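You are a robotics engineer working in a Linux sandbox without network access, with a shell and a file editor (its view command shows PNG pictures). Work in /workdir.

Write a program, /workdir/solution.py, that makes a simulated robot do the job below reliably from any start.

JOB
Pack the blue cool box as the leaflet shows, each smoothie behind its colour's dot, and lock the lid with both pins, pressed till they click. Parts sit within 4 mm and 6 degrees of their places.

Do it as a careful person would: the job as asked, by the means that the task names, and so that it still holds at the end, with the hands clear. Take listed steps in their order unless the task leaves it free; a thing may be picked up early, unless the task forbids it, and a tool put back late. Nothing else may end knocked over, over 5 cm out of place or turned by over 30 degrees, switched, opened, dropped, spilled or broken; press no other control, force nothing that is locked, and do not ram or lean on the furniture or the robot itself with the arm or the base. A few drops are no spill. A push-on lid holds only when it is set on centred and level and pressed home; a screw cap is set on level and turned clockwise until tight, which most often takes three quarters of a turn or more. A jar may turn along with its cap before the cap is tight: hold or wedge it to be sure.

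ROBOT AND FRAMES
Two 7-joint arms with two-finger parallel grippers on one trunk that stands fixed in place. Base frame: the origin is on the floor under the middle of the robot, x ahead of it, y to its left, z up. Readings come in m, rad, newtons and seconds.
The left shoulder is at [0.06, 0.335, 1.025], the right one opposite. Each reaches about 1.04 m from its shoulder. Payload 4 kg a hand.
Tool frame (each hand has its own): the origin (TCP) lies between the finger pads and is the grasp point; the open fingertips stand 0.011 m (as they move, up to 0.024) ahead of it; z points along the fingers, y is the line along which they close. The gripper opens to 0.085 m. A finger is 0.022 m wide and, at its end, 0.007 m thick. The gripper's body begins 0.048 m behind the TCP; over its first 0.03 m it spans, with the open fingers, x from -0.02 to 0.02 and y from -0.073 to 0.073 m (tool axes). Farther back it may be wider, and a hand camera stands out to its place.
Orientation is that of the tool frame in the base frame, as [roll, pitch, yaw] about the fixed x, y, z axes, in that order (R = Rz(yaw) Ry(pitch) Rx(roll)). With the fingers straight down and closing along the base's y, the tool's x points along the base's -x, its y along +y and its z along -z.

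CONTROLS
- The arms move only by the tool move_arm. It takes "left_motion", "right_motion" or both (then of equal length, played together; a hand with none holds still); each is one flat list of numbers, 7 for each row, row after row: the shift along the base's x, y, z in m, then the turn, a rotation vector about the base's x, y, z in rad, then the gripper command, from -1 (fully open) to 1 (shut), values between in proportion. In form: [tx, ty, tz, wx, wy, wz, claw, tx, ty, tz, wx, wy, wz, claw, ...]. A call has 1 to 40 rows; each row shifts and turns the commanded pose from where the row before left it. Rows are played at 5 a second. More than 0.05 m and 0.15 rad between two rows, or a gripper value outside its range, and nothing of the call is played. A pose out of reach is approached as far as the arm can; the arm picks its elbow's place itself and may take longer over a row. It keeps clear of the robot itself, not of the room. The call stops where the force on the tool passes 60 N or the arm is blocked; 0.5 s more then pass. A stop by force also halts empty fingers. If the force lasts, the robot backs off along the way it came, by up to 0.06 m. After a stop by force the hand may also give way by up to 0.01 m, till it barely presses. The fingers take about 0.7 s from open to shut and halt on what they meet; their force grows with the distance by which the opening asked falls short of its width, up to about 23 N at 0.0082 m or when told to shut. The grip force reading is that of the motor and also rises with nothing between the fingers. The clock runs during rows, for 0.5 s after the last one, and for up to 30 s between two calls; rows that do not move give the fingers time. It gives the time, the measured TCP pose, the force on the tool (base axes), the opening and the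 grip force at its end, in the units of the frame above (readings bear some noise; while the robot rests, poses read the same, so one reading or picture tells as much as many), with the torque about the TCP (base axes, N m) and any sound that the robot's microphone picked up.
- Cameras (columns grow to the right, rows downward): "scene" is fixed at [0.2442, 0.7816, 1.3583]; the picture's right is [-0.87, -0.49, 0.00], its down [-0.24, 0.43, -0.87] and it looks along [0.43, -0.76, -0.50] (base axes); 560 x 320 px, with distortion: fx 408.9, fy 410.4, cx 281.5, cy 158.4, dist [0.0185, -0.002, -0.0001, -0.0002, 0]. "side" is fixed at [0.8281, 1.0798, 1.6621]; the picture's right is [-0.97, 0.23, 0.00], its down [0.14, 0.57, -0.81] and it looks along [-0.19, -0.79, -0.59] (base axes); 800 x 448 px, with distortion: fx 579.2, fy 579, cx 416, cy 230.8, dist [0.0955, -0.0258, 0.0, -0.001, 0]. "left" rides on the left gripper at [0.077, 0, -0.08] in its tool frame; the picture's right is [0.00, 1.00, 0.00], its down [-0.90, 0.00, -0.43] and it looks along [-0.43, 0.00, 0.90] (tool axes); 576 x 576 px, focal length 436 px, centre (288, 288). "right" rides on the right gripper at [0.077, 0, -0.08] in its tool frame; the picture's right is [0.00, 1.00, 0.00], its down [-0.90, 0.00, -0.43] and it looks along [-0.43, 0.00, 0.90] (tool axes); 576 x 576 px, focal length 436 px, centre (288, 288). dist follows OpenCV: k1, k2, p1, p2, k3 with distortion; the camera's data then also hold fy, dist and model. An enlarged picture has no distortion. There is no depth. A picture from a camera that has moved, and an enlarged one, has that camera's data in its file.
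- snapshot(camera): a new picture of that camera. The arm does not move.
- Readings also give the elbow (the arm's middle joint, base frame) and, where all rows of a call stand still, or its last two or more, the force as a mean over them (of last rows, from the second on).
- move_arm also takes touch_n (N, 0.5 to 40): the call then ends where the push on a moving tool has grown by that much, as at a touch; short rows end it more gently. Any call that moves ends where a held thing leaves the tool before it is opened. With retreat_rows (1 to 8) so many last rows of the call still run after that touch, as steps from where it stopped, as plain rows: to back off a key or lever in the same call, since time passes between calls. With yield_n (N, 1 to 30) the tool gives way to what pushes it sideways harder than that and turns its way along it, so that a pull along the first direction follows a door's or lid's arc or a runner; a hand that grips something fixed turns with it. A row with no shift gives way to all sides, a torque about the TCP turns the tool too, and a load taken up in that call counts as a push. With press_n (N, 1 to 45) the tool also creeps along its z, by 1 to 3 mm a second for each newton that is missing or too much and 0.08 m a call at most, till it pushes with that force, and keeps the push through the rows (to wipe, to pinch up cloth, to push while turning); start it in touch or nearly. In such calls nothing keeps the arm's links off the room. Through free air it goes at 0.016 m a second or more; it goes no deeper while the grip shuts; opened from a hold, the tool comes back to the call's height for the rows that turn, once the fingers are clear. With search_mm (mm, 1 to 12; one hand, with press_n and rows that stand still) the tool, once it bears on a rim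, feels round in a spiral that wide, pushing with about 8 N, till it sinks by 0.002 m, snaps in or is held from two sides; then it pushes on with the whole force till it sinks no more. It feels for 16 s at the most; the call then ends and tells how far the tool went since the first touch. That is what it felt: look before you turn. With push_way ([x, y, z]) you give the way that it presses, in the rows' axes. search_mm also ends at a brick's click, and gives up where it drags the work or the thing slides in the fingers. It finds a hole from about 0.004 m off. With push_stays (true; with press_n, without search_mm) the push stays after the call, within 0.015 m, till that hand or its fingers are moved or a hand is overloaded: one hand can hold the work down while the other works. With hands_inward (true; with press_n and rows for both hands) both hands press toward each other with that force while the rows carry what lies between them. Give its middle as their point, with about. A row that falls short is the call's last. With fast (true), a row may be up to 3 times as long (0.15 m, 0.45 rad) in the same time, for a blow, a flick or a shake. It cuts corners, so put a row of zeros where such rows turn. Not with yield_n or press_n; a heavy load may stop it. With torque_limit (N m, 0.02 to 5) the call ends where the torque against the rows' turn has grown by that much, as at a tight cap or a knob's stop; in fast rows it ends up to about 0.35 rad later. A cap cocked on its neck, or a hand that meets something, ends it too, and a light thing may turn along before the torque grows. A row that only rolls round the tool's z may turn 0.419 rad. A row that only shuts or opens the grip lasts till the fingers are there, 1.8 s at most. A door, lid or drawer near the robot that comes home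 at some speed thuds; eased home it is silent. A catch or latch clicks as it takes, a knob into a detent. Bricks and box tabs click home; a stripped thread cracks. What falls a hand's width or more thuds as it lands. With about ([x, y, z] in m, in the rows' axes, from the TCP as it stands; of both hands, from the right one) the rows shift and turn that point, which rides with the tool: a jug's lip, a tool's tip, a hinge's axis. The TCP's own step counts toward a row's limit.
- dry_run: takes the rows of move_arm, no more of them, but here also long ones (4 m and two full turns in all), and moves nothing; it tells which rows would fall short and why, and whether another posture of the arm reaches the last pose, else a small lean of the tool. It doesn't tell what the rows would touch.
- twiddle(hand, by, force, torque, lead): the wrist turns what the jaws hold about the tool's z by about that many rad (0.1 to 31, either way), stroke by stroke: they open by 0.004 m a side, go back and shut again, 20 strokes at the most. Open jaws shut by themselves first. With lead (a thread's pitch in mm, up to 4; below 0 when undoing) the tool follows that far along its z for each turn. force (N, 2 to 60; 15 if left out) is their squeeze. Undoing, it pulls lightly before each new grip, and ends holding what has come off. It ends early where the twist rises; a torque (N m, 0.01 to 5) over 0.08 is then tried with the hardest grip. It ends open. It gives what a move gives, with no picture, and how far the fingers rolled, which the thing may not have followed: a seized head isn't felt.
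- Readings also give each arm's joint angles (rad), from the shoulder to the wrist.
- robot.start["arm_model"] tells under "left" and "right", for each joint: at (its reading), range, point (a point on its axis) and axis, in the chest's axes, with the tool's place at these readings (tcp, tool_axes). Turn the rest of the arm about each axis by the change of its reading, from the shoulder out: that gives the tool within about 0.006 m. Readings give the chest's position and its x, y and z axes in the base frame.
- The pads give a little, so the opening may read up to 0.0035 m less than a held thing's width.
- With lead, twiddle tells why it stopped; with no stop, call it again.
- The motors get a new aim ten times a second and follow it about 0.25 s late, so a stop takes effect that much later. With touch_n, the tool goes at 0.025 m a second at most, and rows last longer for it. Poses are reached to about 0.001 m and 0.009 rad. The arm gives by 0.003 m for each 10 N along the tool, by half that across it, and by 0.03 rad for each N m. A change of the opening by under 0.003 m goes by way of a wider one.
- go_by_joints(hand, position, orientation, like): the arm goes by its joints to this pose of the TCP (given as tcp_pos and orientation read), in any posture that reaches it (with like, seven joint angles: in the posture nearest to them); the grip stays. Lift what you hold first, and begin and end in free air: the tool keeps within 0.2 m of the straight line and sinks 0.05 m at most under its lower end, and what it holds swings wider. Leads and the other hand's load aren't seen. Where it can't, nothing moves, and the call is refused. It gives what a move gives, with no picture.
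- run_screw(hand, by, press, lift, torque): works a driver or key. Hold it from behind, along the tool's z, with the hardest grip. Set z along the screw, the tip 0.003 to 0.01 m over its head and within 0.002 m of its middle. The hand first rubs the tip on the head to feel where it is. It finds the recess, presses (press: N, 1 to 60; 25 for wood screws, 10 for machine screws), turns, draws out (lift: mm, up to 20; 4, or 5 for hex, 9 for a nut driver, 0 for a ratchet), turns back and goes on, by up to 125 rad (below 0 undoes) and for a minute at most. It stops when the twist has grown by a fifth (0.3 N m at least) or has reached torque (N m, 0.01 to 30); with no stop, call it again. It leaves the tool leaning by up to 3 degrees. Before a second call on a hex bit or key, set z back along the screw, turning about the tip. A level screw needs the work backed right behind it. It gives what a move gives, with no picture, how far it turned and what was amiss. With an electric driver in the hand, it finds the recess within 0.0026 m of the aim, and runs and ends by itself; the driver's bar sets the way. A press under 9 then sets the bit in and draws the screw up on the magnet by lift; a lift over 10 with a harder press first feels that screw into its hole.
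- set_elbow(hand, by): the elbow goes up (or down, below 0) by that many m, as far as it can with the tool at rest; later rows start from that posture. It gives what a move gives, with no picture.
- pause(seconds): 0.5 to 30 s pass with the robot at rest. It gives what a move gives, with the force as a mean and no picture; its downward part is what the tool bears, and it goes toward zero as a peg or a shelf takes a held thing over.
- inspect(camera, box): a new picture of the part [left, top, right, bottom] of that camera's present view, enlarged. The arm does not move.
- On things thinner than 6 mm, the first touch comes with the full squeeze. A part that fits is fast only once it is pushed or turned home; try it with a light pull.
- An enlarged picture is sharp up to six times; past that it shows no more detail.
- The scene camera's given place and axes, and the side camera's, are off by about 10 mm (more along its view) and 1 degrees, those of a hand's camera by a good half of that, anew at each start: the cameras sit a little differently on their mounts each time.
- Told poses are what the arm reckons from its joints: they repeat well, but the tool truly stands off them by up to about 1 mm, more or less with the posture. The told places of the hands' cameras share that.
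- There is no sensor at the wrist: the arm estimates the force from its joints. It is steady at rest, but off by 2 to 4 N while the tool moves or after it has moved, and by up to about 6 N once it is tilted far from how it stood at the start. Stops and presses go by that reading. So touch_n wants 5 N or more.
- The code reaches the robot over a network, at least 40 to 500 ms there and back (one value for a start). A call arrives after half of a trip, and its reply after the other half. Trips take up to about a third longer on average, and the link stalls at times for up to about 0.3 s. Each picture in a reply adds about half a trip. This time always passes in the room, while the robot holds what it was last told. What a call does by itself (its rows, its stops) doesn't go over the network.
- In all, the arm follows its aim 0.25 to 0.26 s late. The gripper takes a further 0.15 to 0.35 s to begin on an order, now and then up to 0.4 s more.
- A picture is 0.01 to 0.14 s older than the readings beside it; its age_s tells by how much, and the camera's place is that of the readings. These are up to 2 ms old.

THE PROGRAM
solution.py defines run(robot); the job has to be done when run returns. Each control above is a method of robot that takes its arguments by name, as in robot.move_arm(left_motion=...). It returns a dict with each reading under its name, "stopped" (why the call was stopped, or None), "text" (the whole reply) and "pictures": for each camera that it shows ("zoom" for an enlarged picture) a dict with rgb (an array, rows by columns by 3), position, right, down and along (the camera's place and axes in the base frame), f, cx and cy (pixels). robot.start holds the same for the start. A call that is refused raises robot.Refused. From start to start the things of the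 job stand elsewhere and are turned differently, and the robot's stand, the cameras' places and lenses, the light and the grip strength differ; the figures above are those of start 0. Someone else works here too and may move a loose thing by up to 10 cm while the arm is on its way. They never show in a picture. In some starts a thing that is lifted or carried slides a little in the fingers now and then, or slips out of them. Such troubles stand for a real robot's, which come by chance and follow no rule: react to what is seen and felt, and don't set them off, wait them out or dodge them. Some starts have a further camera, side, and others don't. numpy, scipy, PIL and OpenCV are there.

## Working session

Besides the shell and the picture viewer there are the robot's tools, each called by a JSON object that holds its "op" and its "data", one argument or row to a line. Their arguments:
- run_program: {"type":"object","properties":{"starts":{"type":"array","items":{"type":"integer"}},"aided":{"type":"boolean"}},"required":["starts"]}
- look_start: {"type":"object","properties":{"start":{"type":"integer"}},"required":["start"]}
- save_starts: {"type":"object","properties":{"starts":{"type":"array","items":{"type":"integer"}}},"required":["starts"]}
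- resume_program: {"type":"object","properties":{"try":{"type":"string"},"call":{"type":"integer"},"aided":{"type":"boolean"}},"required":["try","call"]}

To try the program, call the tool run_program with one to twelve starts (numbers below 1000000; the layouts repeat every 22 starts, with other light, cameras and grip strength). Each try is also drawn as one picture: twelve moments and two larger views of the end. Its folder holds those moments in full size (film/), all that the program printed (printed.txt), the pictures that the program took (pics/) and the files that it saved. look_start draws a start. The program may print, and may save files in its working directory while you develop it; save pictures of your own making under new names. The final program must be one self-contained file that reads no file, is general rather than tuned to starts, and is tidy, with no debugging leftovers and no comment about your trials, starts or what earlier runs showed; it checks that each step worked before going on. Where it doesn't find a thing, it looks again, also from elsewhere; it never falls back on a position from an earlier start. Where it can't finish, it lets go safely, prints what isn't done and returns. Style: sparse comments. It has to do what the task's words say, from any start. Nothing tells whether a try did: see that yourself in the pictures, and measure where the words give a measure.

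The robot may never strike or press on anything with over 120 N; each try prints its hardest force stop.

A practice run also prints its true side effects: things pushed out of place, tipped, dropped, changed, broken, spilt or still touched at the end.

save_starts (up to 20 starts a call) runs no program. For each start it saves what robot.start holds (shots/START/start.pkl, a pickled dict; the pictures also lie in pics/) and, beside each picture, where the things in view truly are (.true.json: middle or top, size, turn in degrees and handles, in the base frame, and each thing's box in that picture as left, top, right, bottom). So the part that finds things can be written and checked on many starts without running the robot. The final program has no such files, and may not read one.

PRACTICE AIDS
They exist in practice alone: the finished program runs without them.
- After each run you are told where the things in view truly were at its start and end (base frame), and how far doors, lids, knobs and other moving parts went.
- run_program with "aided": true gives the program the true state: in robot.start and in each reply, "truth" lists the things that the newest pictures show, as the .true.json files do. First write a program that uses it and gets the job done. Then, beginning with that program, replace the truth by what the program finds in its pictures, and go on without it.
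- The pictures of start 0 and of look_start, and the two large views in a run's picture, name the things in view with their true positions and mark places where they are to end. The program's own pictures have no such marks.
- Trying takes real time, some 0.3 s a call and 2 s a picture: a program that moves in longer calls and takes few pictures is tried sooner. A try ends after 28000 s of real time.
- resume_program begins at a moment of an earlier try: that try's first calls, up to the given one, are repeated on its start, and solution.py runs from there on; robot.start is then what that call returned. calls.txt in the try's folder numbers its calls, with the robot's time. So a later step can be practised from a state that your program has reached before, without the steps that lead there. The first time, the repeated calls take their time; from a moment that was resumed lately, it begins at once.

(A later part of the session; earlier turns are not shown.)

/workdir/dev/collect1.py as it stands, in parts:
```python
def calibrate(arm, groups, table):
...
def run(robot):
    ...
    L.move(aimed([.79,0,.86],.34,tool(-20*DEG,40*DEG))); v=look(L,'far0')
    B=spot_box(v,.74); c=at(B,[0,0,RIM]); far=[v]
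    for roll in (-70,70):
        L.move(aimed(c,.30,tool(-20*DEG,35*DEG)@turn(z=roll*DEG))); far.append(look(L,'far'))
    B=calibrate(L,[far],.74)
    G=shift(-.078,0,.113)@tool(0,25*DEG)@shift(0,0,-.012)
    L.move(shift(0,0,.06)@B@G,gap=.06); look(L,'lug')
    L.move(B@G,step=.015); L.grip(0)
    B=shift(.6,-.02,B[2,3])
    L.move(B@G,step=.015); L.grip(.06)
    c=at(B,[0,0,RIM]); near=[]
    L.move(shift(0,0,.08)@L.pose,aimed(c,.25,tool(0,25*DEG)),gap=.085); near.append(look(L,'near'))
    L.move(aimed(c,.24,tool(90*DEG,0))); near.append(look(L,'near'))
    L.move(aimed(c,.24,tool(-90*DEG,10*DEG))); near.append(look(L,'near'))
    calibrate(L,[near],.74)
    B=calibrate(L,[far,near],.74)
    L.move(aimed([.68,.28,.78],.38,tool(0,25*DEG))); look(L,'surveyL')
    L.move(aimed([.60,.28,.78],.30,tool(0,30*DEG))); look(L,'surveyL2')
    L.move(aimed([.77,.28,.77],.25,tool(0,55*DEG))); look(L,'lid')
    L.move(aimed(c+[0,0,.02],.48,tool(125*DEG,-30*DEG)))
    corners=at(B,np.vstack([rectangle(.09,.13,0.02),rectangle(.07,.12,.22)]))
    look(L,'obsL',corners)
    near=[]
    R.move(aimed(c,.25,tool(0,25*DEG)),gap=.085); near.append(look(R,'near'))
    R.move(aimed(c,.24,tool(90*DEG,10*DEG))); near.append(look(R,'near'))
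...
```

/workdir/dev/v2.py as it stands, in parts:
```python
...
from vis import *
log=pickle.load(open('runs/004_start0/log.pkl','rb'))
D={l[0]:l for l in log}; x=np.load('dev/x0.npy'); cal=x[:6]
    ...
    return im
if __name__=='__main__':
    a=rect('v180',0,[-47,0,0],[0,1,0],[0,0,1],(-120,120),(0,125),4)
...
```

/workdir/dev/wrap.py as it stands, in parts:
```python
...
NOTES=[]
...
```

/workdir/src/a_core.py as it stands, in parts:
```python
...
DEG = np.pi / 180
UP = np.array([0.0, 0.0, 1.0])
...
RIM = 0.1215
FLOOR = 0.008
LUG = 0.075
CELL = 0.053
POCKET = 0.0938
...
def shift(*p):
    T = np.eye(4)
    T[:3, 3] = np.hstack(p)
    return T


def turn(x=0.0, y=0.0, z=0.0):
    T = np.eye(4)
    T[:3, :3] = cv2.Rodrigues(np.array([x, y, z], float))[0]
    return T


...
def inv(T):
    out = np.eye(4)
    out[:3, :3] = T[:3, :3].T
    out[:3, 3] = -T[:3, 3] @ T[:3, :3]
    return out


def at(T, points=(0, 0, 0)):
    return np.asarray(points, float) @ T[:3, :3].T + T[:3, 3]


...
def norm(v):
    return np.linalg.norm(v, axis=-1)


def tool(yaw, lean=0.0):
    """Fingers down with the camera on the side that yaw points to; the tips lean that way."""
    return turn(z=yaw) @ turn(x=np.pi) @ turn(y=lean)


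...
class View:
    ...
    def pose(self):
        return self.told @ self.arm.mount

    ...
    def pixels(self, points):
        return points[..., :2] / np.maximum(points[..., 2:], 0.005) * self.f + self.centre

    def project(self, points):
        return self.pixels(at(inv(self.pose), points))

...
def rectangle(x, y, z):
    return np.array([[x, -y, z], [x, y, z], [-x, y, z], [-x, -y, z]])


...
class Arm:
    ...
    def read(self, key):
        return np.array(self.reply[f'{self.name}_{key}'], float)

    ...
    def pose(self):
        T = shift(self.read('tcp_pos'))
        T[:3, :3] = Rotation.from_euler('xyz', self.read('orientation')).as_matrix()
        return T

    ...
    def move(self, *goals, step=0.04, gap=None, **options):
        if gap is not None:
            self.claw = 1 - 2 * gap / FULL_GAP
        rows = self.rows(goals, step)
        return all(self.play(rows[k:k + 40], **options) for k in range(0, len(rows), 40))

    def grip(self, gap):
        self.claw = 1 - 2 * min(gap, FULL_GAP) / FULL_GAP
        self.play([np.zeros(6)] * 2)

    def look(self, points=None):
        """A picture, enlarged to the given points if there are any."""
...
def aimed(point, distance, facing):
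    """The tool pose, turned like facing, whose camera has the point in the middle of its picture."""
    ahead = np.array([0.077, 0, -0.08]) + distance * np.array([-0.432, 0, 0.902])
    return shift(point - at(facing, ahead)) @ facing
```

{"op": "run_program", "data": {
  "starts": [0,18],
  "aided": true
}}

```text
start 0: the program ran to its end; ended at 88 s after 41 calls; force stops 0; side effects: none; picture: runs/005_start0/film.png
truly, at the start (base frame, m): blue cool box middle [0.812, -0.005, 0.801], turned -96.0 degrees; short divider middle [0.589, 0.356, 0.785], turned -89.0 degrees; short divider middle [0.592, 0.22, 0.785], turned -89.0 degrees; long divider middle [0.546, 0.287, 0.785], turned -89.0 degrees; ice pack middle [0.64, 0.357, 0.799], turned 1.0 degrees; ice pack middle [0.643, 0.221, 0.799], turned 1.0 degrees; green smoothie bottle middle [0.583, -0.222, 0.799], turned -94.0 degrees; green smoothie bottle middle [0.668, -0.228, 0.799], turned -94.0 degrees; yellow smoothie bottle middle [0.577, -0.307, 0.799], turned -94.0 degrees; yellow smoothie bottle middle [0.662, -0.313, 0.799], turned -94.0 degrees; purple smoothie bottle middle [0.572, -0.392, 0.799], turned -94.0 degrees; purple smoothie bottle middle [0.656, -0.398, 0.799], turned -94.0 degrees; cool box lid middle [0.774, 0.292, 0.772], turned -89.0 degrees; locking pin middle [0.766, -0.263, 0.766], turned -94.0 degrees; locking pin middle [0.761, -0.333, 0.766], turned -94.0 degrees; yellow packing board middle [0.692, 0.29, 0.751], turned -89.0 degrees
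truly, at the end (base frame, m): blue cool box middle [0.603, -0.018, 0.801], turned -90.0 degrees; short divider middle [0.589, 0.356, 0.785], turned -89.0 degrees; short divider middle [0.592, 0.22, 0.785], turned -89.0 degrees; long divider middle [0.546, 0.287, 0.785], turned -89.0 degrees; ice pack middle [0.64, 0.357, 0.799], turned 1.0 degrees; ice pack middle [0.643, 0.221, 0.799], turned 1.0 degrees; green smoothie bottle middle [0.583, -0.222, 0.799], turned -94.0 degrees; green smoothie bottle middle [0.668, -0.228, 0.799], turned -94.0 degrees; yellow smoothie bottle middle [0.577, -0.307, 0.799], turned -94.0 degrees; yellow smoothie bottle middle [0.662, -0.313, 0.799], turned -94.0 degrees; purple smoothie bottle middle [0.572, -0.392, 0.799], turned -94.0 degrees; purple smoothie bottle middle [0.656, -0.398, 0.799], turned -94.0 degrees; cool box lid middle [0.774, 0.292, 0.772], turned -89.0 degrees; locking pin middle [0.766, -0.263, 0.766], turned -94.0 degrees; locking pin middle [0.761, -0.333, 0.766], turned -94.0 degrees; cream packing board middle [0.692, -0.318, 0.751], turned -94.0 degrees
                                                                                                                                                                                                                                                                                                                                                                                                                                                                                                                                                                                                                                                                                                                                                                                                                                                                                                                                                                                                                                                                                                                                                                                                                                                                                                                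                                                                                                                                                                                                                                                                                                                                                                                                                                                                                                                                                                                                                                                                                                                                                                                                                                                                                                                                                                                                                                                                                                                                                                                                                                                                                end

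start 18: the program ran to its end; ended at 87 s after 41 calls; force stops 0; side effects: none; picture: runs/005_start18/film.png
truly, at the start (base frame, m): blue cool box middle [0.785, -0.015, 0.801], turned -65.0 degrees; short divider middle [0.605, 0.371, 0.785], turned -88.0 degrees; short divider middle [0.61, 0.235, 0.785], turned -88.0 degrees; long divider middle [0.562, 0.302, 0.785], turned -88.0 degrees; ice pack middle [0.656, 0.373, 0.799], turned 2.0 degrees; ice pack middle [0.66, 0.237, 0.799], turned 2.0 degrees; green smoothie bottle middle [0.57, -0.27, 0.799], turned -81.0 degrees; green smoothie bottle middle [0.654, -0.257, 0.799], turned -81.0 degrees; yellow smoothie bottle middle [0.583, -0.354, 0.799], turned -81.0 degrees; yellow smoothie bottle middle [0.667, -0.341, 0.799], turned -81.0 degrees; purple smoothie bottle middle [0.597, -0.438, 0.799], turned -81.0 degrees; purple smoothie bottle middle [0.681, -0.425, 0.799], turned -81.0 degrees; cool box lid middle [0.79, 0.31, 0.772], turned -88.0 degrees; locking pin middle [0.757, -0.269, 0.766], turned -81.0 degrees; locking pin middle [0.768, -0.338, 0.766], turned -81.0 degrees; cream packing board middle [0.697, -0.339, 0.751], turned -81.0 degrees
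truly, at the end (base frame, m): blue cool box middle [0.602, -0.02, 0.801], turned -90.0 degrees; short divider middle [0.605, 0.371, 0.785], turned -88.0 degrees; short divider middle [0.61, 0.235, 0.785], turned -88.0 degrees; long divider middle [0.562, 0.302, 0.785], turned -88.0 degrees; ice pack middle [0.656, 0.373, 0.799], turned 2.0 degrees; ice pack middle [0.66, 0.237, 0.799], turned 2.0 degrees; green smoothie bottle middle [0.57, -0.27, 0.799], turned -81.0 degrees; green smoothie bottle middle [0.654, -0.257, 0.799], turned -81.0 degrees; yellow smoothie bottle middle [0.583, -0.354, 0.799], turned -81.0 degrees; yellow smoothie bottle middle [0.667, -0.341, 0.799], turned -81.0 degrees; purple smoothie bottle middle [0.597, -0.438, 0.799], turned -81.0 degrees; purple smoothie bottle middle [0.681, -0.425, 0.799], turned -81.0 degrees; cool box lid middle [0.79, 0.31, 0.772], turned -88.0 degrees; locking pin middle [0.757, -0.269, 0.766], turned -81.0 degrees; locking pin middle [0.768, -0.338, 0.766], turned -81.0 degrees; cream packing board middle [0.697, -0.339, 0.751], turned -81.0 degrees
                                                                                                                                                                                                                                                                                                                                                                                                                                                                                                                                                                                                                                                                                                                                                                                                                                                                                                                                                                                                                                                                                                                                                                                                                                                                                                                     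                                                                                                                                                                                                                                                                                                                                                                                                                                                                                                                                                                                                                                                                                                                                                                                                                                                                                                                                                                                                                                                                                                                                                                                                                                                                           end
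```

```bash
cd /workdir; cat runs/005_start0/printed.txt | cut -c1-250; grep -e CAL -e reach runs/006*/printed.txt | cut -c1-250
```

```text
   #1 r t 2.6 [0.4198, -0.329, 1.0803] [-3.142, 0.0, -3.141] F [-1.3, -1.8, -0.1] gap 0.0852   
   #2 r t 8.5 [0.6386, -0.3212, 1.0358] [3.138, -0.438, 0.002] F [-1.3, -0.5, 0.5] gap 0.0852   
   #3 pic0 right surveyR
   #4 l t 14.7 [0.7044, 0.03, 1.079] [3.138, -0.698, -0.349] F [-1.4, 3.0, -0.3] gap 0.0852   
   #5 pic1 left far0
   #6 l t 18.4 [0.7413, 0.0703, 1.0284] [2.562, -0.196, 0.932] F [-0.9, 2.6, -1.6] gap 0.0852   
   #7 pic2 left far
   #8 l t 24.4 [0.7053, -0.0253, 1.0288] [-2.554, -0.197, -1.635] F [-0.5, 2.7, -2.0] gap 0.0852   
   #9 pic3 left far
CAL left [-4.06  1.4  -2.58] [ -5.8   2.2 -13.2] [810.4  -4.6 741.6] -6.07 [0.97 0.96 0.96]
   #10 l t 28.4 [0.7281, 0.0044, 0.924] [3.139, -0.433, -0.105] F [0.0, 1.0, 1.6] gap 0.0604   
   #11 pic4 left lug
   #12 l t 30.0 [0.7279, 0.0042, 0.8658] [3.141, -0.433, -0.107] F [-0.2, 1.4, 1.9] gap 0.0604   
   #13 l t 31.7 [0.7281, 0.0044, 0.8662] [3.136, -0.436, -0.106] F [-1.4, 1.1, 0.5] gap 0.032   
   #14 l t 35.4 [0.5183, -0.0188, 0.8662] [3.138, -0.441, 0.007] F [3.8, 1.4, -0.9] gap 0.032   
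   #15 l t 37.0 [0.5166, -0.0196, 0.8664] [-3.136, -0.436, -0.005] F [1.2, 1.9, -0.8] gap 0.0596   
   #16 l t 38.5 [0.566, -0.02, 1.0072] [-3.14, -0.436, 0.002] F [-1.6, 1.2, -0.7] gap 0.0852   
   #17 pic5 left near
   #18 l t 42.3 [0.6012, 0.0069, 1.0008] [3.14, -0.004, 1.572] F [-0.5, 0.4, -0.1] gap 0.0852   
   #19 pic6 left near
   #20 l t 48.1 [0.6005, -0.0215, 1.003] [3.14, -0.173, -1.569] F [-0.5, 1.5, 0.4] gap 0.0852   
   #21 pic7 left near
CAL left [-3.15 -0.21 -0.62] [-7.1 -1.4 -2.9] [603.  -18.4 739.9] -0.03 [0.9  0.89 0.92]
CAL left [-3.76 -0.43 -0.34] [ -8.    1.2 -11.4] [603.  -18.4 739.7] 0.47 [0.97 0.96 0.95 0.91 0.89 0.95]
   #22 l t 52.3 [0.648, 0.2797, 1.0551] [3.141, -0.433, -0.002] F [-1.0, 0.7, -1.0] gap 0.0852   
   #23 pic8 left surveyL
   #24 l t 53.9 [0.5506, 0.2796, 0.9712] [-3.14, -0.529, -0.004] F [-1.4, 2.5, -0.8] gap 0.0852   
   #25 pic9 left surveyL2
   #26 l t 56.1 [0.669, 0.2795, 0.8791] [3.136, -0.955, 0.003] F [-2.2, 2.9, -1.7] gap 0.0852   
   #27 pic10 left lid
   #28 l t 62.5 [0.4343, 0.2179, 1.1238] [-3.138, 0.524, 2.183] F [-0.4, 2.1, -0.7] gap 0.0852   
   #29 pic11 left obsL
   #30 r t 65.0 [0.5662, -0.0201, 1.0081] [3.14, -0.438, -0.002] F [0.0, -0.9, -0.4] gap 0.0852   
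   #31 pic12 right near
   #32 r t 68.8 [0.5998, -0.0172, 1.0022] [-3.131, -0.173, 1.574] F [-1.1, -0.5, -0.3] gap 0.0852   
   #33 pic13 right near
   #34 r t 74.4 [0.5992, -0.046, 1.0002] [3.136, -0.002, -1.576] F [0.5, 0.6, 0.4] gap 0.0852   
   #35 pic14 right near
CAL right [ 6.61  2.74 -3.02] [4.9 3.1 0.7] [603.4 -18.  741.6] 0.22 [0.89 0.96 0.89]
   #36 r t 78.0 [0.4349, -0.2564, 1.123] [3.141, 0.525, -2.176] F [-2.5, -0.9, -0.5] gap 0.0852   
   #37 pic15 right obsR
CAL right [ 6.17  3.21 -3.27] [ 6.6  4.9 -4.1] [603.4 -18.  741.8] 0.52 [0.89 0.96 0.89 0.92]
   #38 r t 86.0 [0.4747, -0.3096, 0.9384] [-3.14, -0.918, -0.373] F [1.2, -0.1, 0.8] gap 0.0852   ['right hand out of reach, approached as far as the arm can: row 25 (row 25: joint 4 at its end (1 is at the shoulder); short by 0.008 m and 0.087 rad)'
   #39 pic16 right bottleside
   #40 r t 88.2 [0.6933, -0.3003, 0.8856] [-3.138, -0.792, -0.003] F [-1.1, -1.7, 0.3] gap 0.0852   
   #41 pic17 right pins



                                                                                                                                                                                                                                                          grep: runs/006*/printed.txt: No such file or directory
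```

```bash
cd /workdir && sed -i "s/print('\\\\n'\*3+' '\*3000+'end')/print('\\\\n'*2700+'end')/" dev/wrap.py; tail -2 dev/wrap.py; grep -e CAL -e reach runs/005_start18/printed.txt | cut -c1-200; cat > dev/u.py <<'E'
import pickle,glob,cv2,numpy as np,json,os
def load(run):
    d=glob.glob(f'/workdir/runs/{run}')[0]
    log,notes=pickle.load(open(d+'/log.pkl','rb'))
    fs=sorted([f for f in glob.glob(d+'/pics/*.png') if not os.path.basename(f).startswith('000_')],key=lambda f:int(os.path.basename(f).split('_')[0]))
    fs=fs[-len(log):]
    for l,f in zip(log,fs): l['file']=f
    return log,notes
def pic(l):
    return dict(l['pic'],rgb=cv2.imread(l['file'])[...,::-1].copy())
def mont(ims,cols,out='/workdir/dev/a.png',sc=1):
    ims=[cv2.resize(i,None,fx=sc,fy=sc,interpolation=cv2.INTER_AREA) if sc!=1 else i for i in ims]
    H=max(i.shape[0] for i in ims);W=max(i.shape[1] for i in ims)
    ims=[cv2.copyMakeBorder(i,0,H-i.shape[0],0,W-i.shape[1],0) for i in ims]
    while len(ims)%cols: ims.append(np.zeros_like(ims[0]))
    cv2.imwrite(out,np.vstack([np.hstack(ims[i:i+cols]) for i in range(0,len(ims),cols)]))
if __name__=='__main__':
    import sys
    log,_=load(sys.argv[1]); ims=[]
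    for k in sys.argv[4:]:
        for i in (range(*map(int,k.split(':'))) if ':' in k else [int(k)]):
            if i>=len(log): break
            im=cv2.imread(log[i]['file']); cv2.putText(im,f"{i} {log[i]['cam']} {log[i]['tag']}",(4,20),0,.7,(0,255,255),2); ims.append(im)
    mont(ims,int(sys.argv[2]),sc=float(sys.argv[3]))
E
python3 dev/u.py 005_start0 3 1 0 1 8 9 10 11 15 16 17
```

```text
    finally:
        _pk.dump((L.log,NOTES),open('log.pkl','wb')); print('\n'*2700+'end')
CAL left [-0.59 -4.53  1.97] [  6.2  -0.7 -12.8] [786.4 -14.3 738.5] 24.91 [0.96 0.94 0.94]
CAL left [ 0.04 -3.02  0.15] [ 8.2 -2.9 -6.3] [602.3 -19.5 740.2] -0.33 [0.92 0.87 0.93]
CAL left [-0.35 -3.04  0.31] [  8.2  -1.4 -13.6] [602.3 -19.5 740. ] 0.09 [0.96 0.94 0.94 0.92 0.87 0.94]
CAL right [-3.14  3.71  6.91] [2.7 8.5 7.8] [601.6 -19.8 740.7] -0.13 [0.9  0.96 0.88]
CAL right [-3.24  4.12  6.55] [4.  9.  3.9] [601.6 -19.9 741. ] 0.09 [0.9  0.93 0.89 0.92]
   #38 r t 84.7 [0.4745, -0.3084, 0.9378] [3.14, -0.914, -0.377] F [-2.4, -3.1, 1.6] gap 0.0853   ['right hand out of reach, approached as far as the arm can: row 25 (row 25: joint 4 at its end (1 is 
```

View /workdir/dev/a.png

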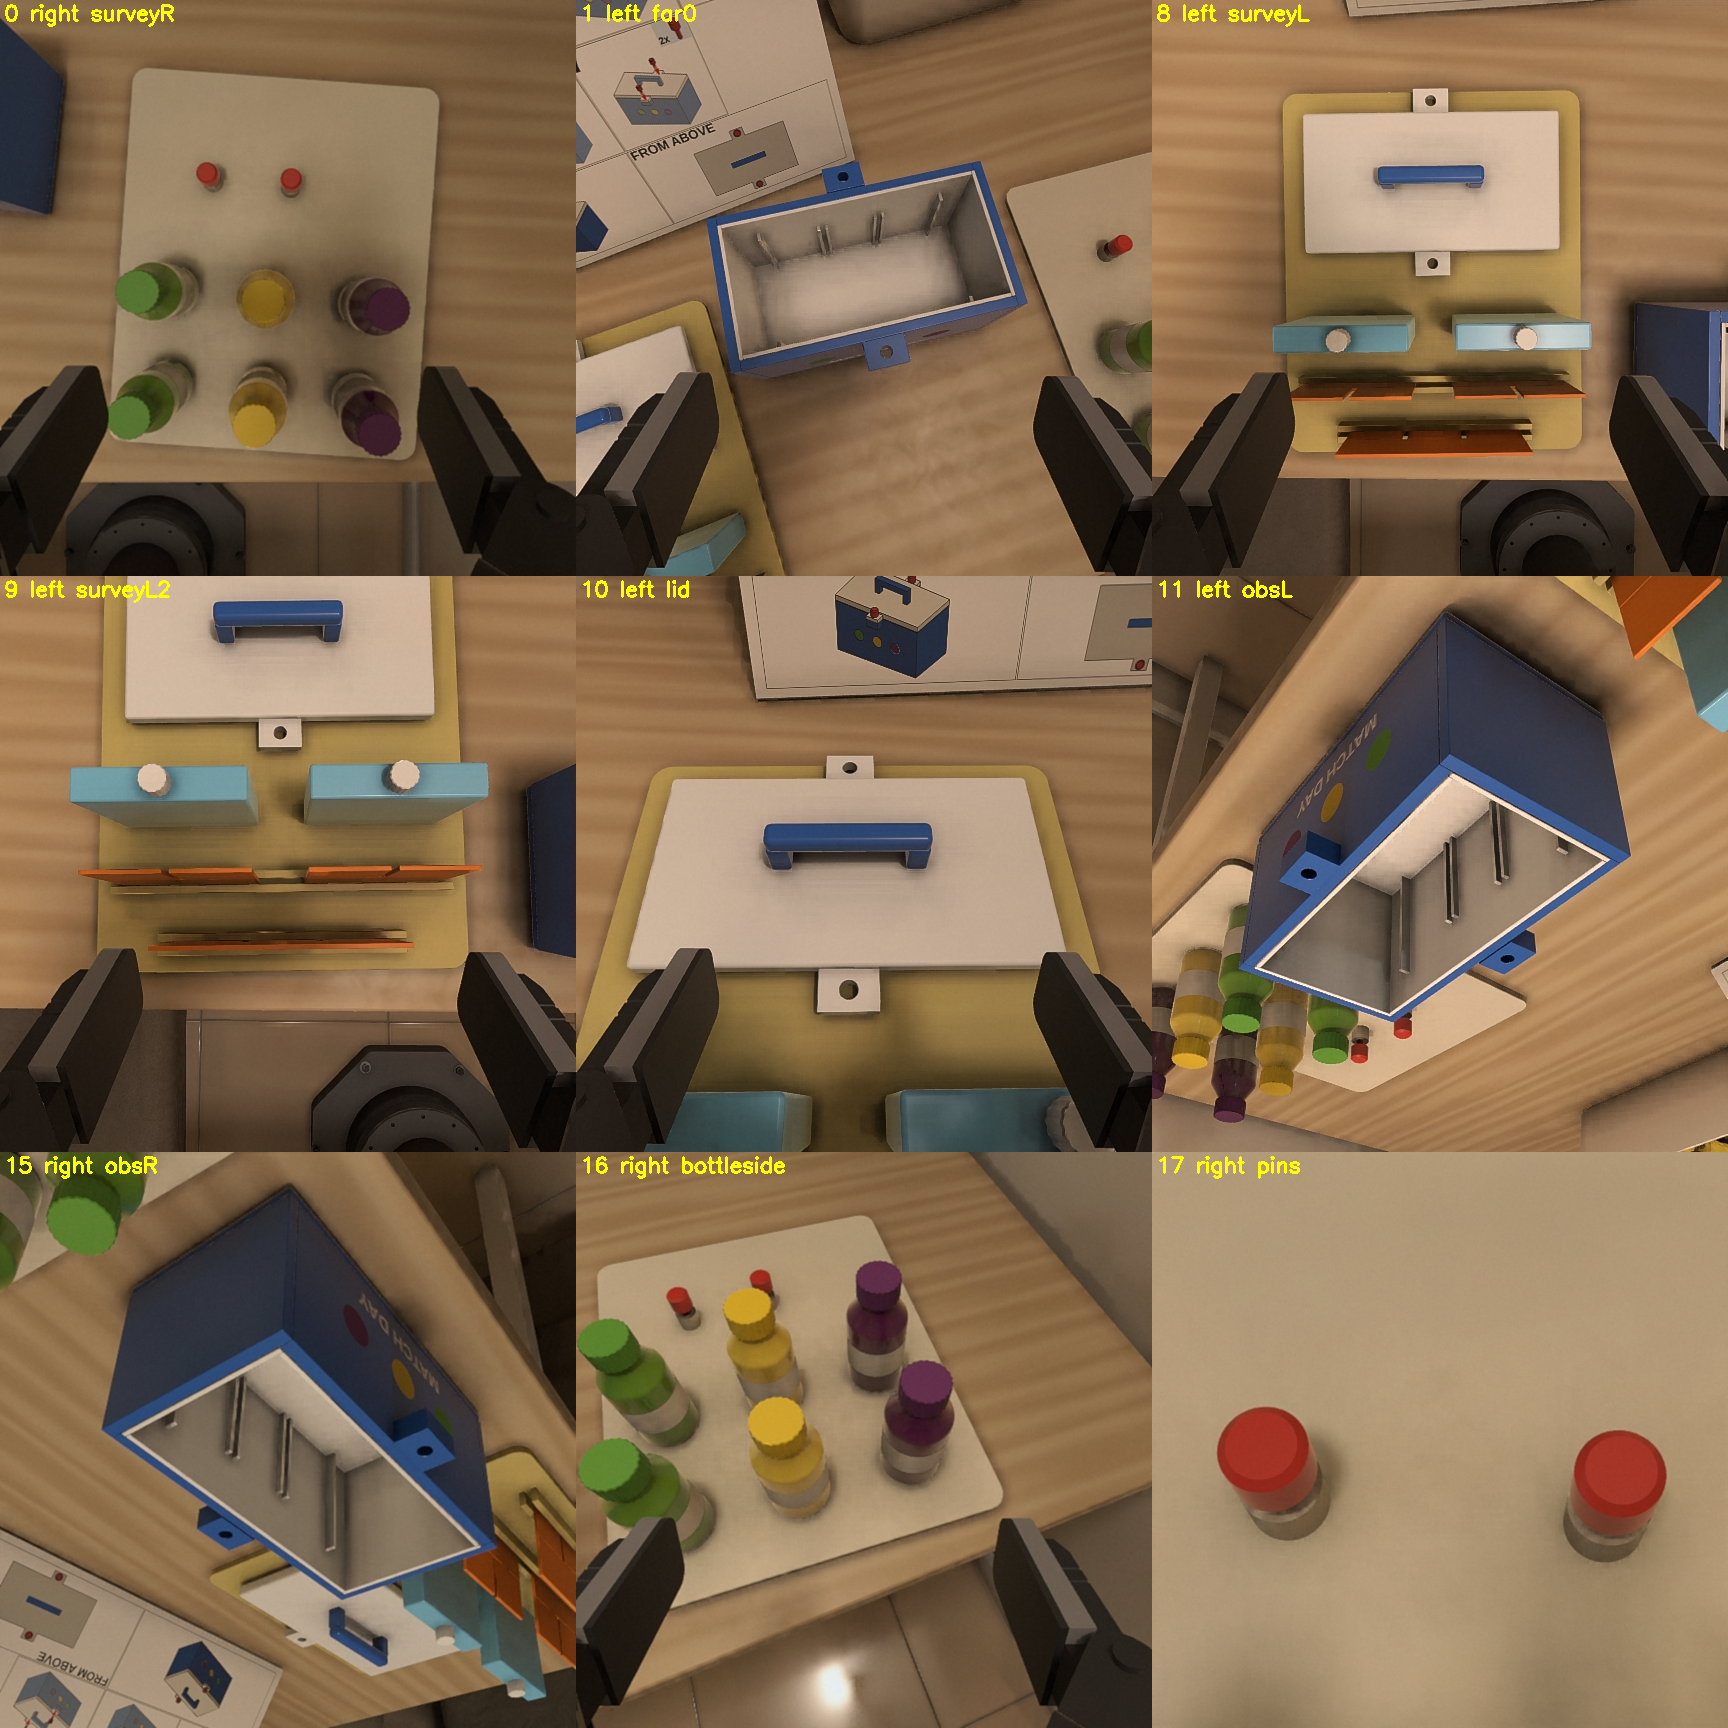

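```bash
cd /workdir && cat > dev/env.py <<'E'
import sys,glob,pickle; sys.path.insert(0,'/workdir/dev')
from u import *
for f in sorted(glob.glob('/workdir/src/*.py')): exec(compile(open(f).read(),f,'exec'))
class FakeArm:
    def __init__(s,name): s.name=name; s.mount=np.eye(4); s.white=np.array([200,180,160],np.float32); s.offset=np.eye(4)
def arms(notes):
    A={n:FakeArm(n) for n in('left','right')}
    for n in notes:
        if n[0]=='cal': A[n[1]].mount=n[2]; A[n[1]].box=n[3]
        if n[0]=='white': A[n[1]].white=n[2]
    return A
def rect(v,o,u,w,ur,wr,sc=5,grid=10):
    U,V=np.meshgrid(np.arange(ur[0],ur[1],1/sc),np.arange(wr[1],wr[0],-1/sc))
    P=np.array(o)+(U[...,None]*u+V[...,None]*w)/1000
    uv=v.project(P).astype(np.float32)
    im=cv2.remap((255*(v.rgb[...,::-1]/255.)**.7).astype(np.uint8),uv[...,0],uv[...,1],cv2.INTER_CUBIC)
    for a in range(-200,200,grid):
        c=int(round((a-ur[0])*sc)); r=int(round((wr[1]-a)*sc))
        cv2.putText(im,str(a),(c-8,12),0,.35,(0,255,255)); cv2.putText(im,str(a),(0,r+3),0,.35,(0,255,255))
        for b in range(-200,200,grid): cv2.circle(im,(c,int(round((wr[1]-b)*sc))),1,(255,0,0),-1)
    return im
def facing(v,o):
    d=np.array(o)-at(v.pose); u=np.cross(d,UP); return u/norm(u)
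def overlay(v,items,sc=1):
    im=cv2.resize(v.rgb[...,::-1].astype(np.uint8),None,fx=sc,fy=sc,interpolation=cv2.INTER_CUBIC)
    for T,edges in items:
        seen=inv(v.pose)@T
        for col,P,W in edges(at(inv(seen))):
            for p in v.pixels(at(seen,P)): cv2.circle(im,tuple(np.round(((p+.5)*sc-.5)*16).astype(int).tolist()),14,(0,255,0),-1,cv2.LINE_AA,4)
    return im
E
cat > dev/v3.py <<'E'
from env import *
log,notes=load('005_start0'); A=arms(notes); V=[View(pic(l),A[l['cam']]) for l in log]
ims=[]
ims.append(rect(V[8],[.774,.292,.796],[0,1,0],[1,0,0],(-50,50),(-50,50)))
ims.append(rect(V[10],[.767,.292,.748],[0,1,0],[0,0,1],(-50,50),(-20,80)))
ims.append(rect(V[8],[.643,.221,.85],[0,1,0],[1,0,0],(-25,25),(-25,25),10,5))
ims.append(rect(V[9],[.633,.221,.748],[0,1,0],[0,0,1],(-60,60),(-10,110),4))
o=[.656,-.398,.748]; ims.append(rect(V[16],o,facing(V[16],o),UP,(-50,50),(-10,115),4))
o=[.577,-.307,.748]; ims.append(rect(V[11],o,facing(V[11],o),UP,(-50,50),(-10,115),4))
ims.append(rect(V[0],[.662,-.313,.85],[0,1,0],[1,0,0],(-25,25),(-25,25),10,5))
o=[.761,-.333,.748]; ims.append(rect(V[11],o,facing(V[11],o),UP,(-25,25),(-5,45),10,5))
ims.append(rect(V[8],[.774,.292,.764],[0,1,0],[1,0,0],(-125,125),(-125,125),2,25))
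ims.append(rect(V[10],[.774,.292,.764],[0,1,0],[1,0,0],(-25,25),(-100,-50),10,5))
ims.append(rect(V[8],[.774,.292,.764],[0,1,0],[1,0,0],(-25,25),(-100,-50),10,5))
ims.append(rect(V[5],at(A['left'].box,[0,0,RIM]),[0,1,0],[1,0,0],(-25,25),(-100,-50),10,5))
mont(ims,4)
E
cd dev && python3 v3.py
```

```text
(no output)
```

View /workdir/dev/a.png

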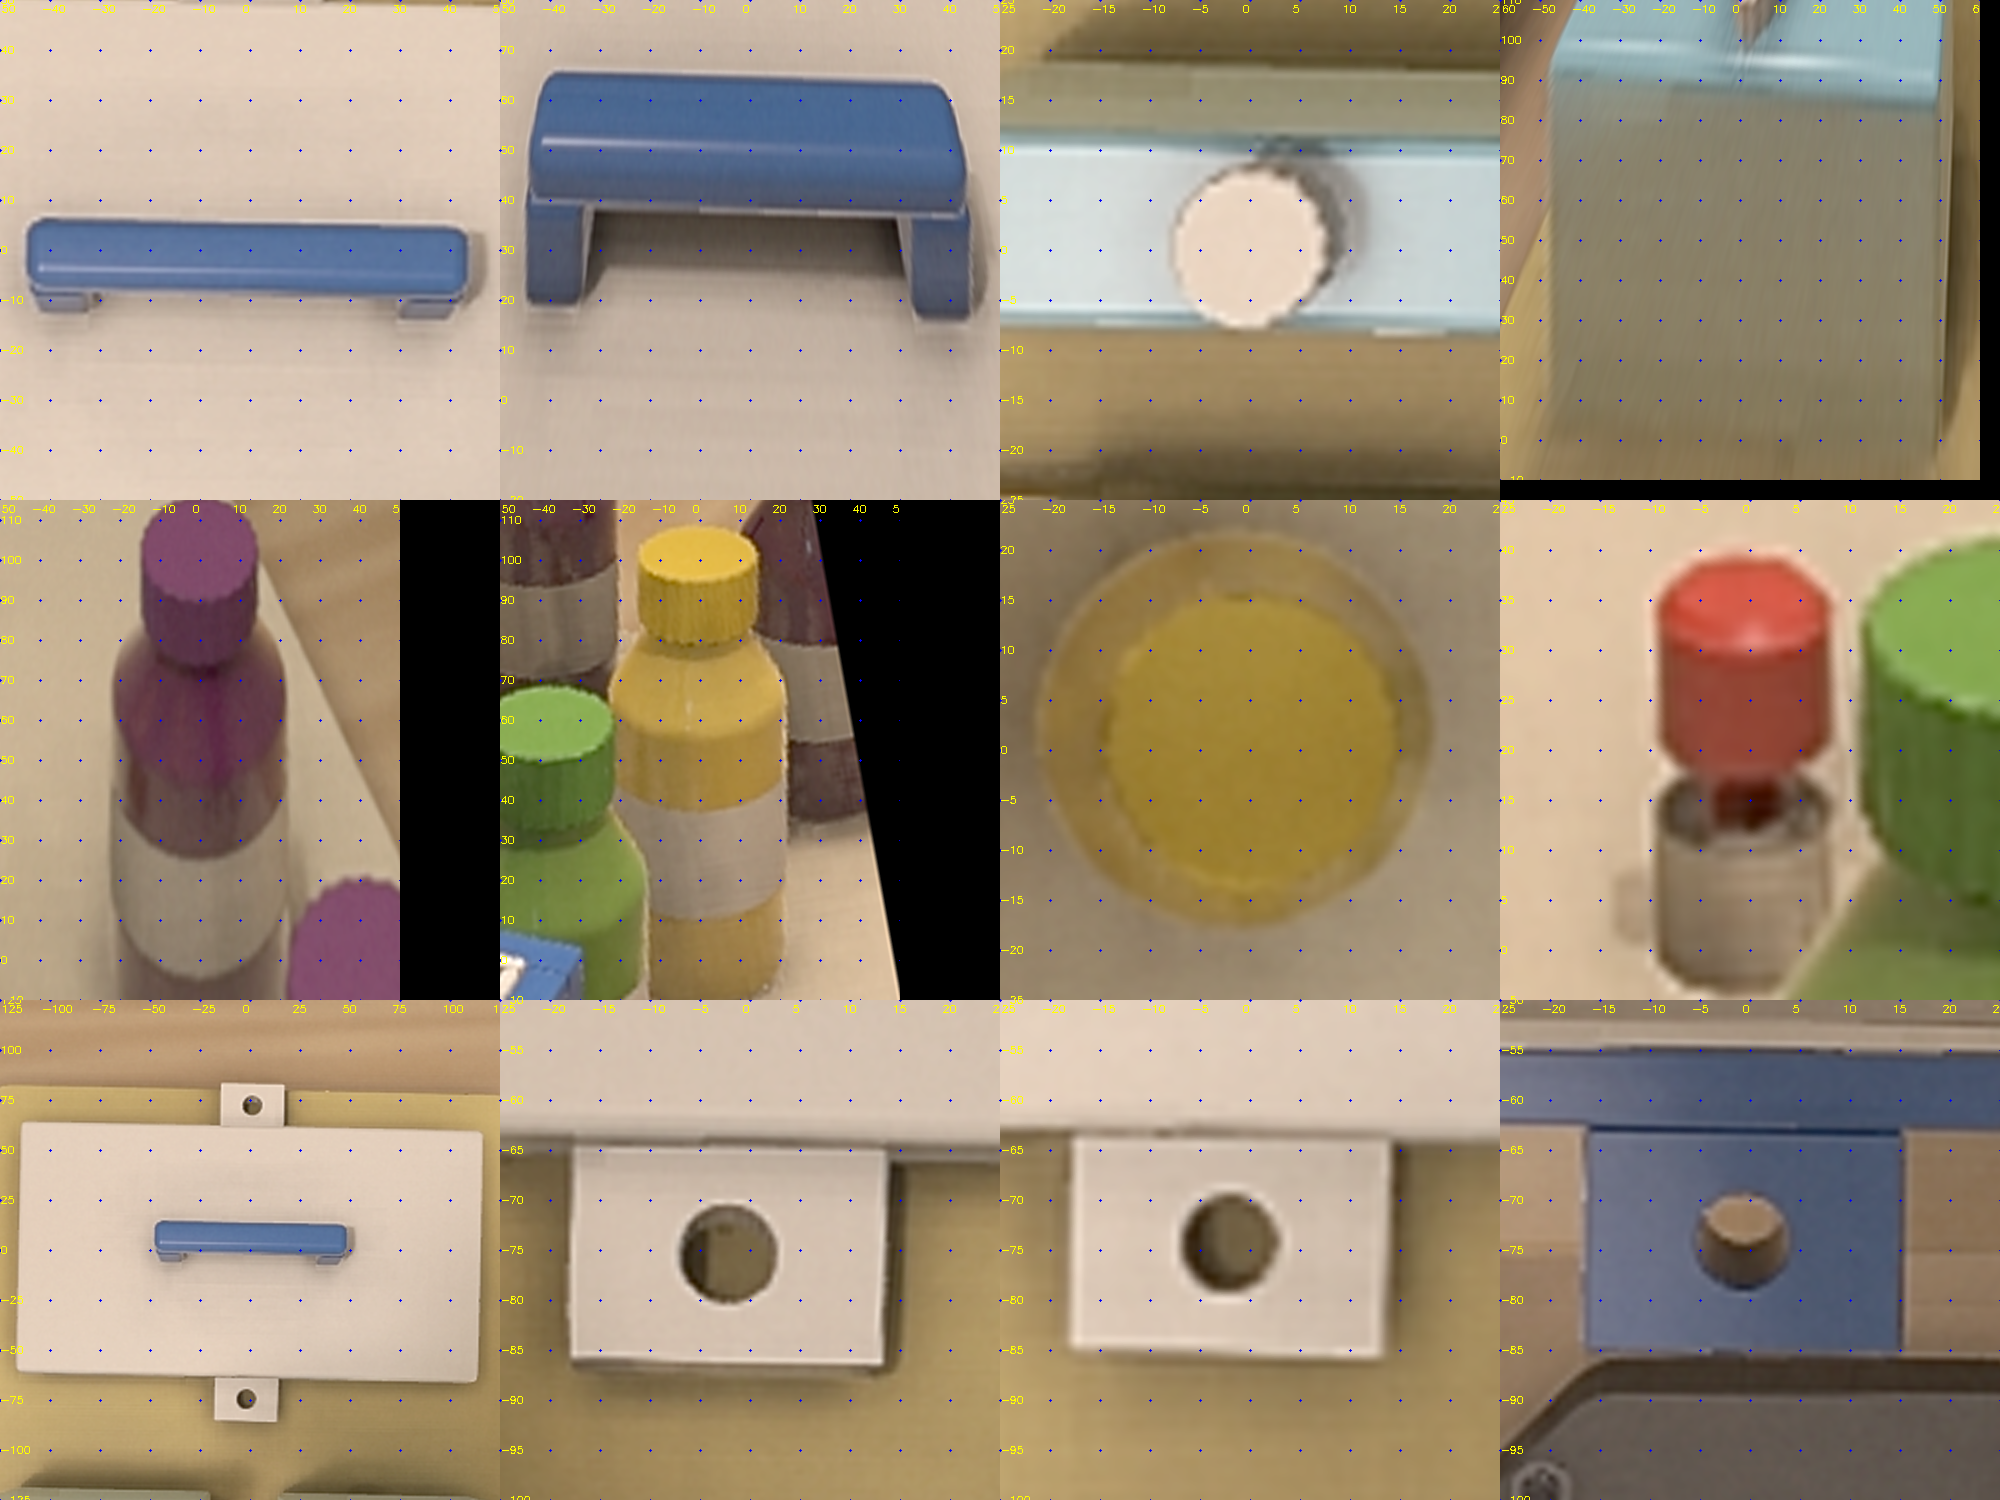

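```bash
cd /workdir && sed -i 's/^LUG = .*/LUG = 0.074/' src/a_core.py && python3 - <<'E'
s=open('dev/collect1.py').read()
s=s[:s.index("    L.move(aimed([.68,.28")].replace('shift(.6,-.02','shift(.583,-.02')
s+='''
    L.move(aimed([.66,.28,.78],.38,tool(0,25*DEG))); look(L,'surveyL'); trL=robot.truth
    obs={L:aimed(c+[0,0,.02],.48,tool(125*DEG,-30*DEG)),R:aimed(c+[0,0,.02],.48,tool(-125*DEG,-30*DEG))}
    L.move(obs[L])
    corners=at(B,np.vstack([rectangle(.09,.13,0.04),rectangle(.06,.11,.23)]))
    near.append(look(L,'obsL',corners)); BL=calibrate(L,[far,near],.74)
    near=[]
    R.move(aimed(c,.25,tool(10*DEG,45*DEG)),gap=.085); near.append(look(R,'near'))
    R.move(aimed(c,.24,tool(90*DEG,10*DEG))); near.append(look(R,'near'))
    R.move(aimed(c,.24,tool(-90*DEG,0))); near.append(look(R,'near'))
    R.move(obs[R]); near.append(look(R,'obsR',corners))
    BR=calibrate(R,[near],.74)
    def frame(t):
        a=t['yaw']+(0 if t['name']=='ice pack' else 90)
        if 'bottle' in t['name'] or 'pin' in t['name']: a=0
        return shift(t['centre'][:2],t['foot_top_z'][0])@turn(z=a*DEG)
    def get(tr,name): return sorted([t for t in tr if t['name']==name],key=lambda t:t['centre'][0]+abs(t['centre'][1]))
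    def job(a,o,t,G,gap,P,B,stages,lift=.05,dx=0):
        print('=====',t['name'],t['centre'])
        T=frame(t)@shift(dx,0,0)
        top=lambda X,z=.74+RIM+.012: shift(0,0,z-X[2,3])@X
        a.move(shift(0,0,max(0,.96-a.pose[2,3]))@a.pose,shift(0,0,max(.07,.95-(T@G)[2,3]))@T@G,shift(0,0,lift)@T@G,gap=.085); look(a,'hover '+t['name'])
        c=[u for u in robot.truth if u['name']==t['name']]
        if c:
            t2=min(c,key=lambda u:norm(np.array(u['centre'])-t['centre']))
            if norm(np.array(t2['centre'])-t['centre'])>.003: print('MOVED',t,t2); T=frame(t2)@shift(dx,0,0)
        a.move(shift(0,0,.035)@T@G,gap=gap); a.move(T@G,step=.012); a.grip(0)
        a.move(shift(0,0,.02)@T@G,step=.01); look(a,'lifted')
        a.move(top(T)@G,top(B@P)@G,step=.03)
        a.move(top(B@P,.74+RIM+.005)@G)
        NOTES.append(('held',t['name'],len(robot.log),a.pose@inv(G)))
        look(a,'held'); look(o,'watch',corners)
        for z in stages:
            a.move(shift(0,0,z+.003)@B@P@G,step=.005,touch_n=6)
            a.move(shift(0,0,z+.0015)@B@P@G)
        a.move(shift(0,0,-.001)@B@P@G,step=.005,touch_n=6)
        print('DEPTH',np.round(at(inv(B@P)@a.pose@inv(G))*1000,1)); look(a,'down')
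        a.grip(a.gap+.008)
        a.move(shift(0,0,.95-a.pose[2,3])@a.pose,step=.02); a.grip(.085); look(a,'after'); look(o,'after',corners)
    Gd=shift(0,0,.079)@tool(90*DEG)
    s=get(trL,'short divider')
    job(L,R,s[0],Gd,.016,shift(0,-CELL/2,FLOOR)@turn(z=-90*DEG),BL,[.075],dx=.002)
    job(L,R,s[1],Gd,.016,shift(0,CELL/2,FLOOR)@turn(z=-90*DEG),BL,[.075],dx=.002)
    job(L,R,get(trL,'long divider')[0],Gd,.016,shift(0,0,FLOOR),BL,[.075],dx=.002)
    Gi=shift(-.002,0,.0925)@tool(0,6*DEG)@shift(0,0,-.024)
    s=get(trL,'ice pack')
    job(L,R,s[0],Gi,.03,shift(0,-POCKET,FLOOR)@turn(z=-90*DEG),BL,[.085])
    Gi=shift(.002,0,.0915)@tool(0)@shift(0,0,-.024)
    job(L,R,s[1],Gi,.03,shift(0,POCKET,FLOOR)@turn(z=-90*DEG),BL,[.085])
    L.move(obs[L])
    R.move(aimed([.65,-.32,.78],.36,tool(0,25*DEG))); look(R,'surveyR'); trR=robot.truth
    Gb=shift(0,0,.095)@tool(0,12*DEG)@shift(0,0,-.011)
    for col,y in (('green',1),('yellow',0),('purple',-1)):
        for t,x in zip(get(trR,col+' smoothie bottle'),(-1,1)):
            job(R,L,t,Gb,.045,shift(x*CELL/2,y*CELL,FLOOR),BR,[.075])
    R.move(obs[R])
    t=get(trL,'cool box lid')[0]; T=frame(t)
    G=shift(0,0,.032)@tool(-90*DEG)@turn(x=0)@shift(0,0,-.024)
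    Gt=shift(0,0,.04)@turn(y=-12*DEG)@shift(0,0,-.04)@G
    L.move(shift(-.03,0,.12)@T@Gt,gap=.03); L.move(shift(0,0,.04)@T@Gt); look(L,'lidhover'); L.move(T@Gt,step=.015); L.grip(.02)
    L.move(shift(-.065,0,0)@T@Gt,step=.012); L.grip(.04); L.move(shift(-.065,0,.08)@T@G); look(L,'lid2')
    job(L,R,get(robot.truth,'cool box lid')[0],G,.035,shift(0,0,RIM-.006),BL,[.006])
    L.move(obs[L])
    Gp=shift(0,0,.03)@tool(0,12*DEG)@shift(0,0,-.02)
    for t,x in zip(get(trR,'locking pin'),(-1,1)):
        P=shift(x*LUG,0,RIM-.013)
        job(R,L,t,Gp,.035,P,BR,[.021])
        R.grip(0); R.move(BR@P@shift(0,0,.056)@tool(0,3*DEG)@shift(0,0,-.024))
        for f in (8,15,25,35): R.move(BR@P@shift(0,0,.02)@tool(0,3*DEG)@shift(0,0,-.024),step=.002,touch_n=f); R.move(shift(0,0,.01)@R.pose)
        R.move(shift(0,0,.05)@R.pose); look(L,'pinned',at(BR@P,[[.03,.03,.05],[-.03,-.03,0]]))
'''
s=s.replace("top=lambda X,z=.74+RIM+.012: shift(0,0,z-X[2,3])@X","top=lambda X,z=.74+RIM+.012: shift(0,0,z-X[2,3]+(.012 if 'pin' in t['name'] else 0))@X")
open('dev/collect2.py','w').write(s)
E
cat src/a_core.py dev/collect2.py dev/wrap.py > solution.py
```

```text
(no output)
```

{"op": "run_program", "data": {
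  "starts": [0],
  "aided": true
}}

```text
start 0: the program ran to its end; ended at 526 s after 351 calls; force stops 0; side effects: none; picture: runs/006_start0/film.png
truly, at the start (base frame, m): blue cool box middle [0.812, -0.005, 0.801], turned -96.0 degrees; short divider middle [0.589, 0.356, 0.785], turned -89.0 degrees; short divider middle [0.592, 0.22, 0.785], turned -89.0 degrees; long divider middle [0.546, 0.287, 0.785], turned -89.0 degrees; ice pack middle [0.64, 0.357, 0.799], turned 1.0 degrees; ice pack middle [0.643, 0.221, 0.799], turned 1.0 degrees; green smoothie bottle middle [0.583, -0.222, 0.799], turned -94.0 degrees; green smoothie bottle middle [0.668, -0.228, 0.799], turned -94.0 degrees; yellow smoothie bottle middle [0.577, -0.307, 0.799], turned -94.0 degrees; yellow smoothie bottle middle [0.662, -0.313, 0.799], turned -94.0 degrees; purple smoothie bottle middle [0.572, -0.392, 0.799], turned -94.0 degrees; purple smoothie bottle middle [0.656, -0.398, 0.799], turned -94.0 degrees; cool box lid middle [0.774, 0.292, 0.772], turned -89.0 degrees; locking pin middle [0.766, -0.263, 0.766], turned -94.0 degrees; locking pin middle [0.761, -0.333, 0.766], turned -94.0 degrees; yellow packing board middle [0.692, 0.29, 0.751], turned -89.0 degrees
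truly, at the end (base frame, m): blue cool box middle [0.587, -0.019, 0.801], turned -90.0 degrees; short divider middle [0.583, 0.356, 0.786], turned -89.0 degrees; short divider middle [0.586, 0.22, 0.785], turned -89.0 degrees; long divider middle [0.582, -0.018, 0.754], turned -89.0 degrees; ice pack middle [0.61, 0.356, 0.795], turned 1.0 degrees; ice pack middle [0.616, 0.218, 0.794], turned 3.0 degrees; green smoothie bottle middle [0.56, 0.034, 0.807], turned -94.0 degrees; green smoothie bottle middle [0.614, 0.035, 0.807], turned -93.0 degrees; yellow smoothie bottle middle [0.561, -0.02, 0.807], turned -94.0 degrees; yellow smoothie bottle middle [0.613, -0.02, 0.807], turned -94.0 degrees; purple smoothie bottle middle [0.561, -0.074, 0.807], turned -93.0 degrees; purple smoothie bottle middle [0.615, -0.072, 0.807], turned -94.0 degrees; cool box lid middle [0.587, -0.019, 0.882], turned -90.0 degrees; locking pin middle [0.513, -0.019, 0.868], turned -94.0 degrees; locking pin middle [0.661, -0.019, 0.868], turned -99.0 degrees; cream packing board middle [0.692, -0.318, 0.751], turned -94.0 degrees



















































































































































































































































































































































































































































































































































































































































































































































































































































































































































































































































































































































































































































































































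












































































































































































































































































































































































































































































































































































































































































































































































































































































































































































































































































































































































































































































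end
```

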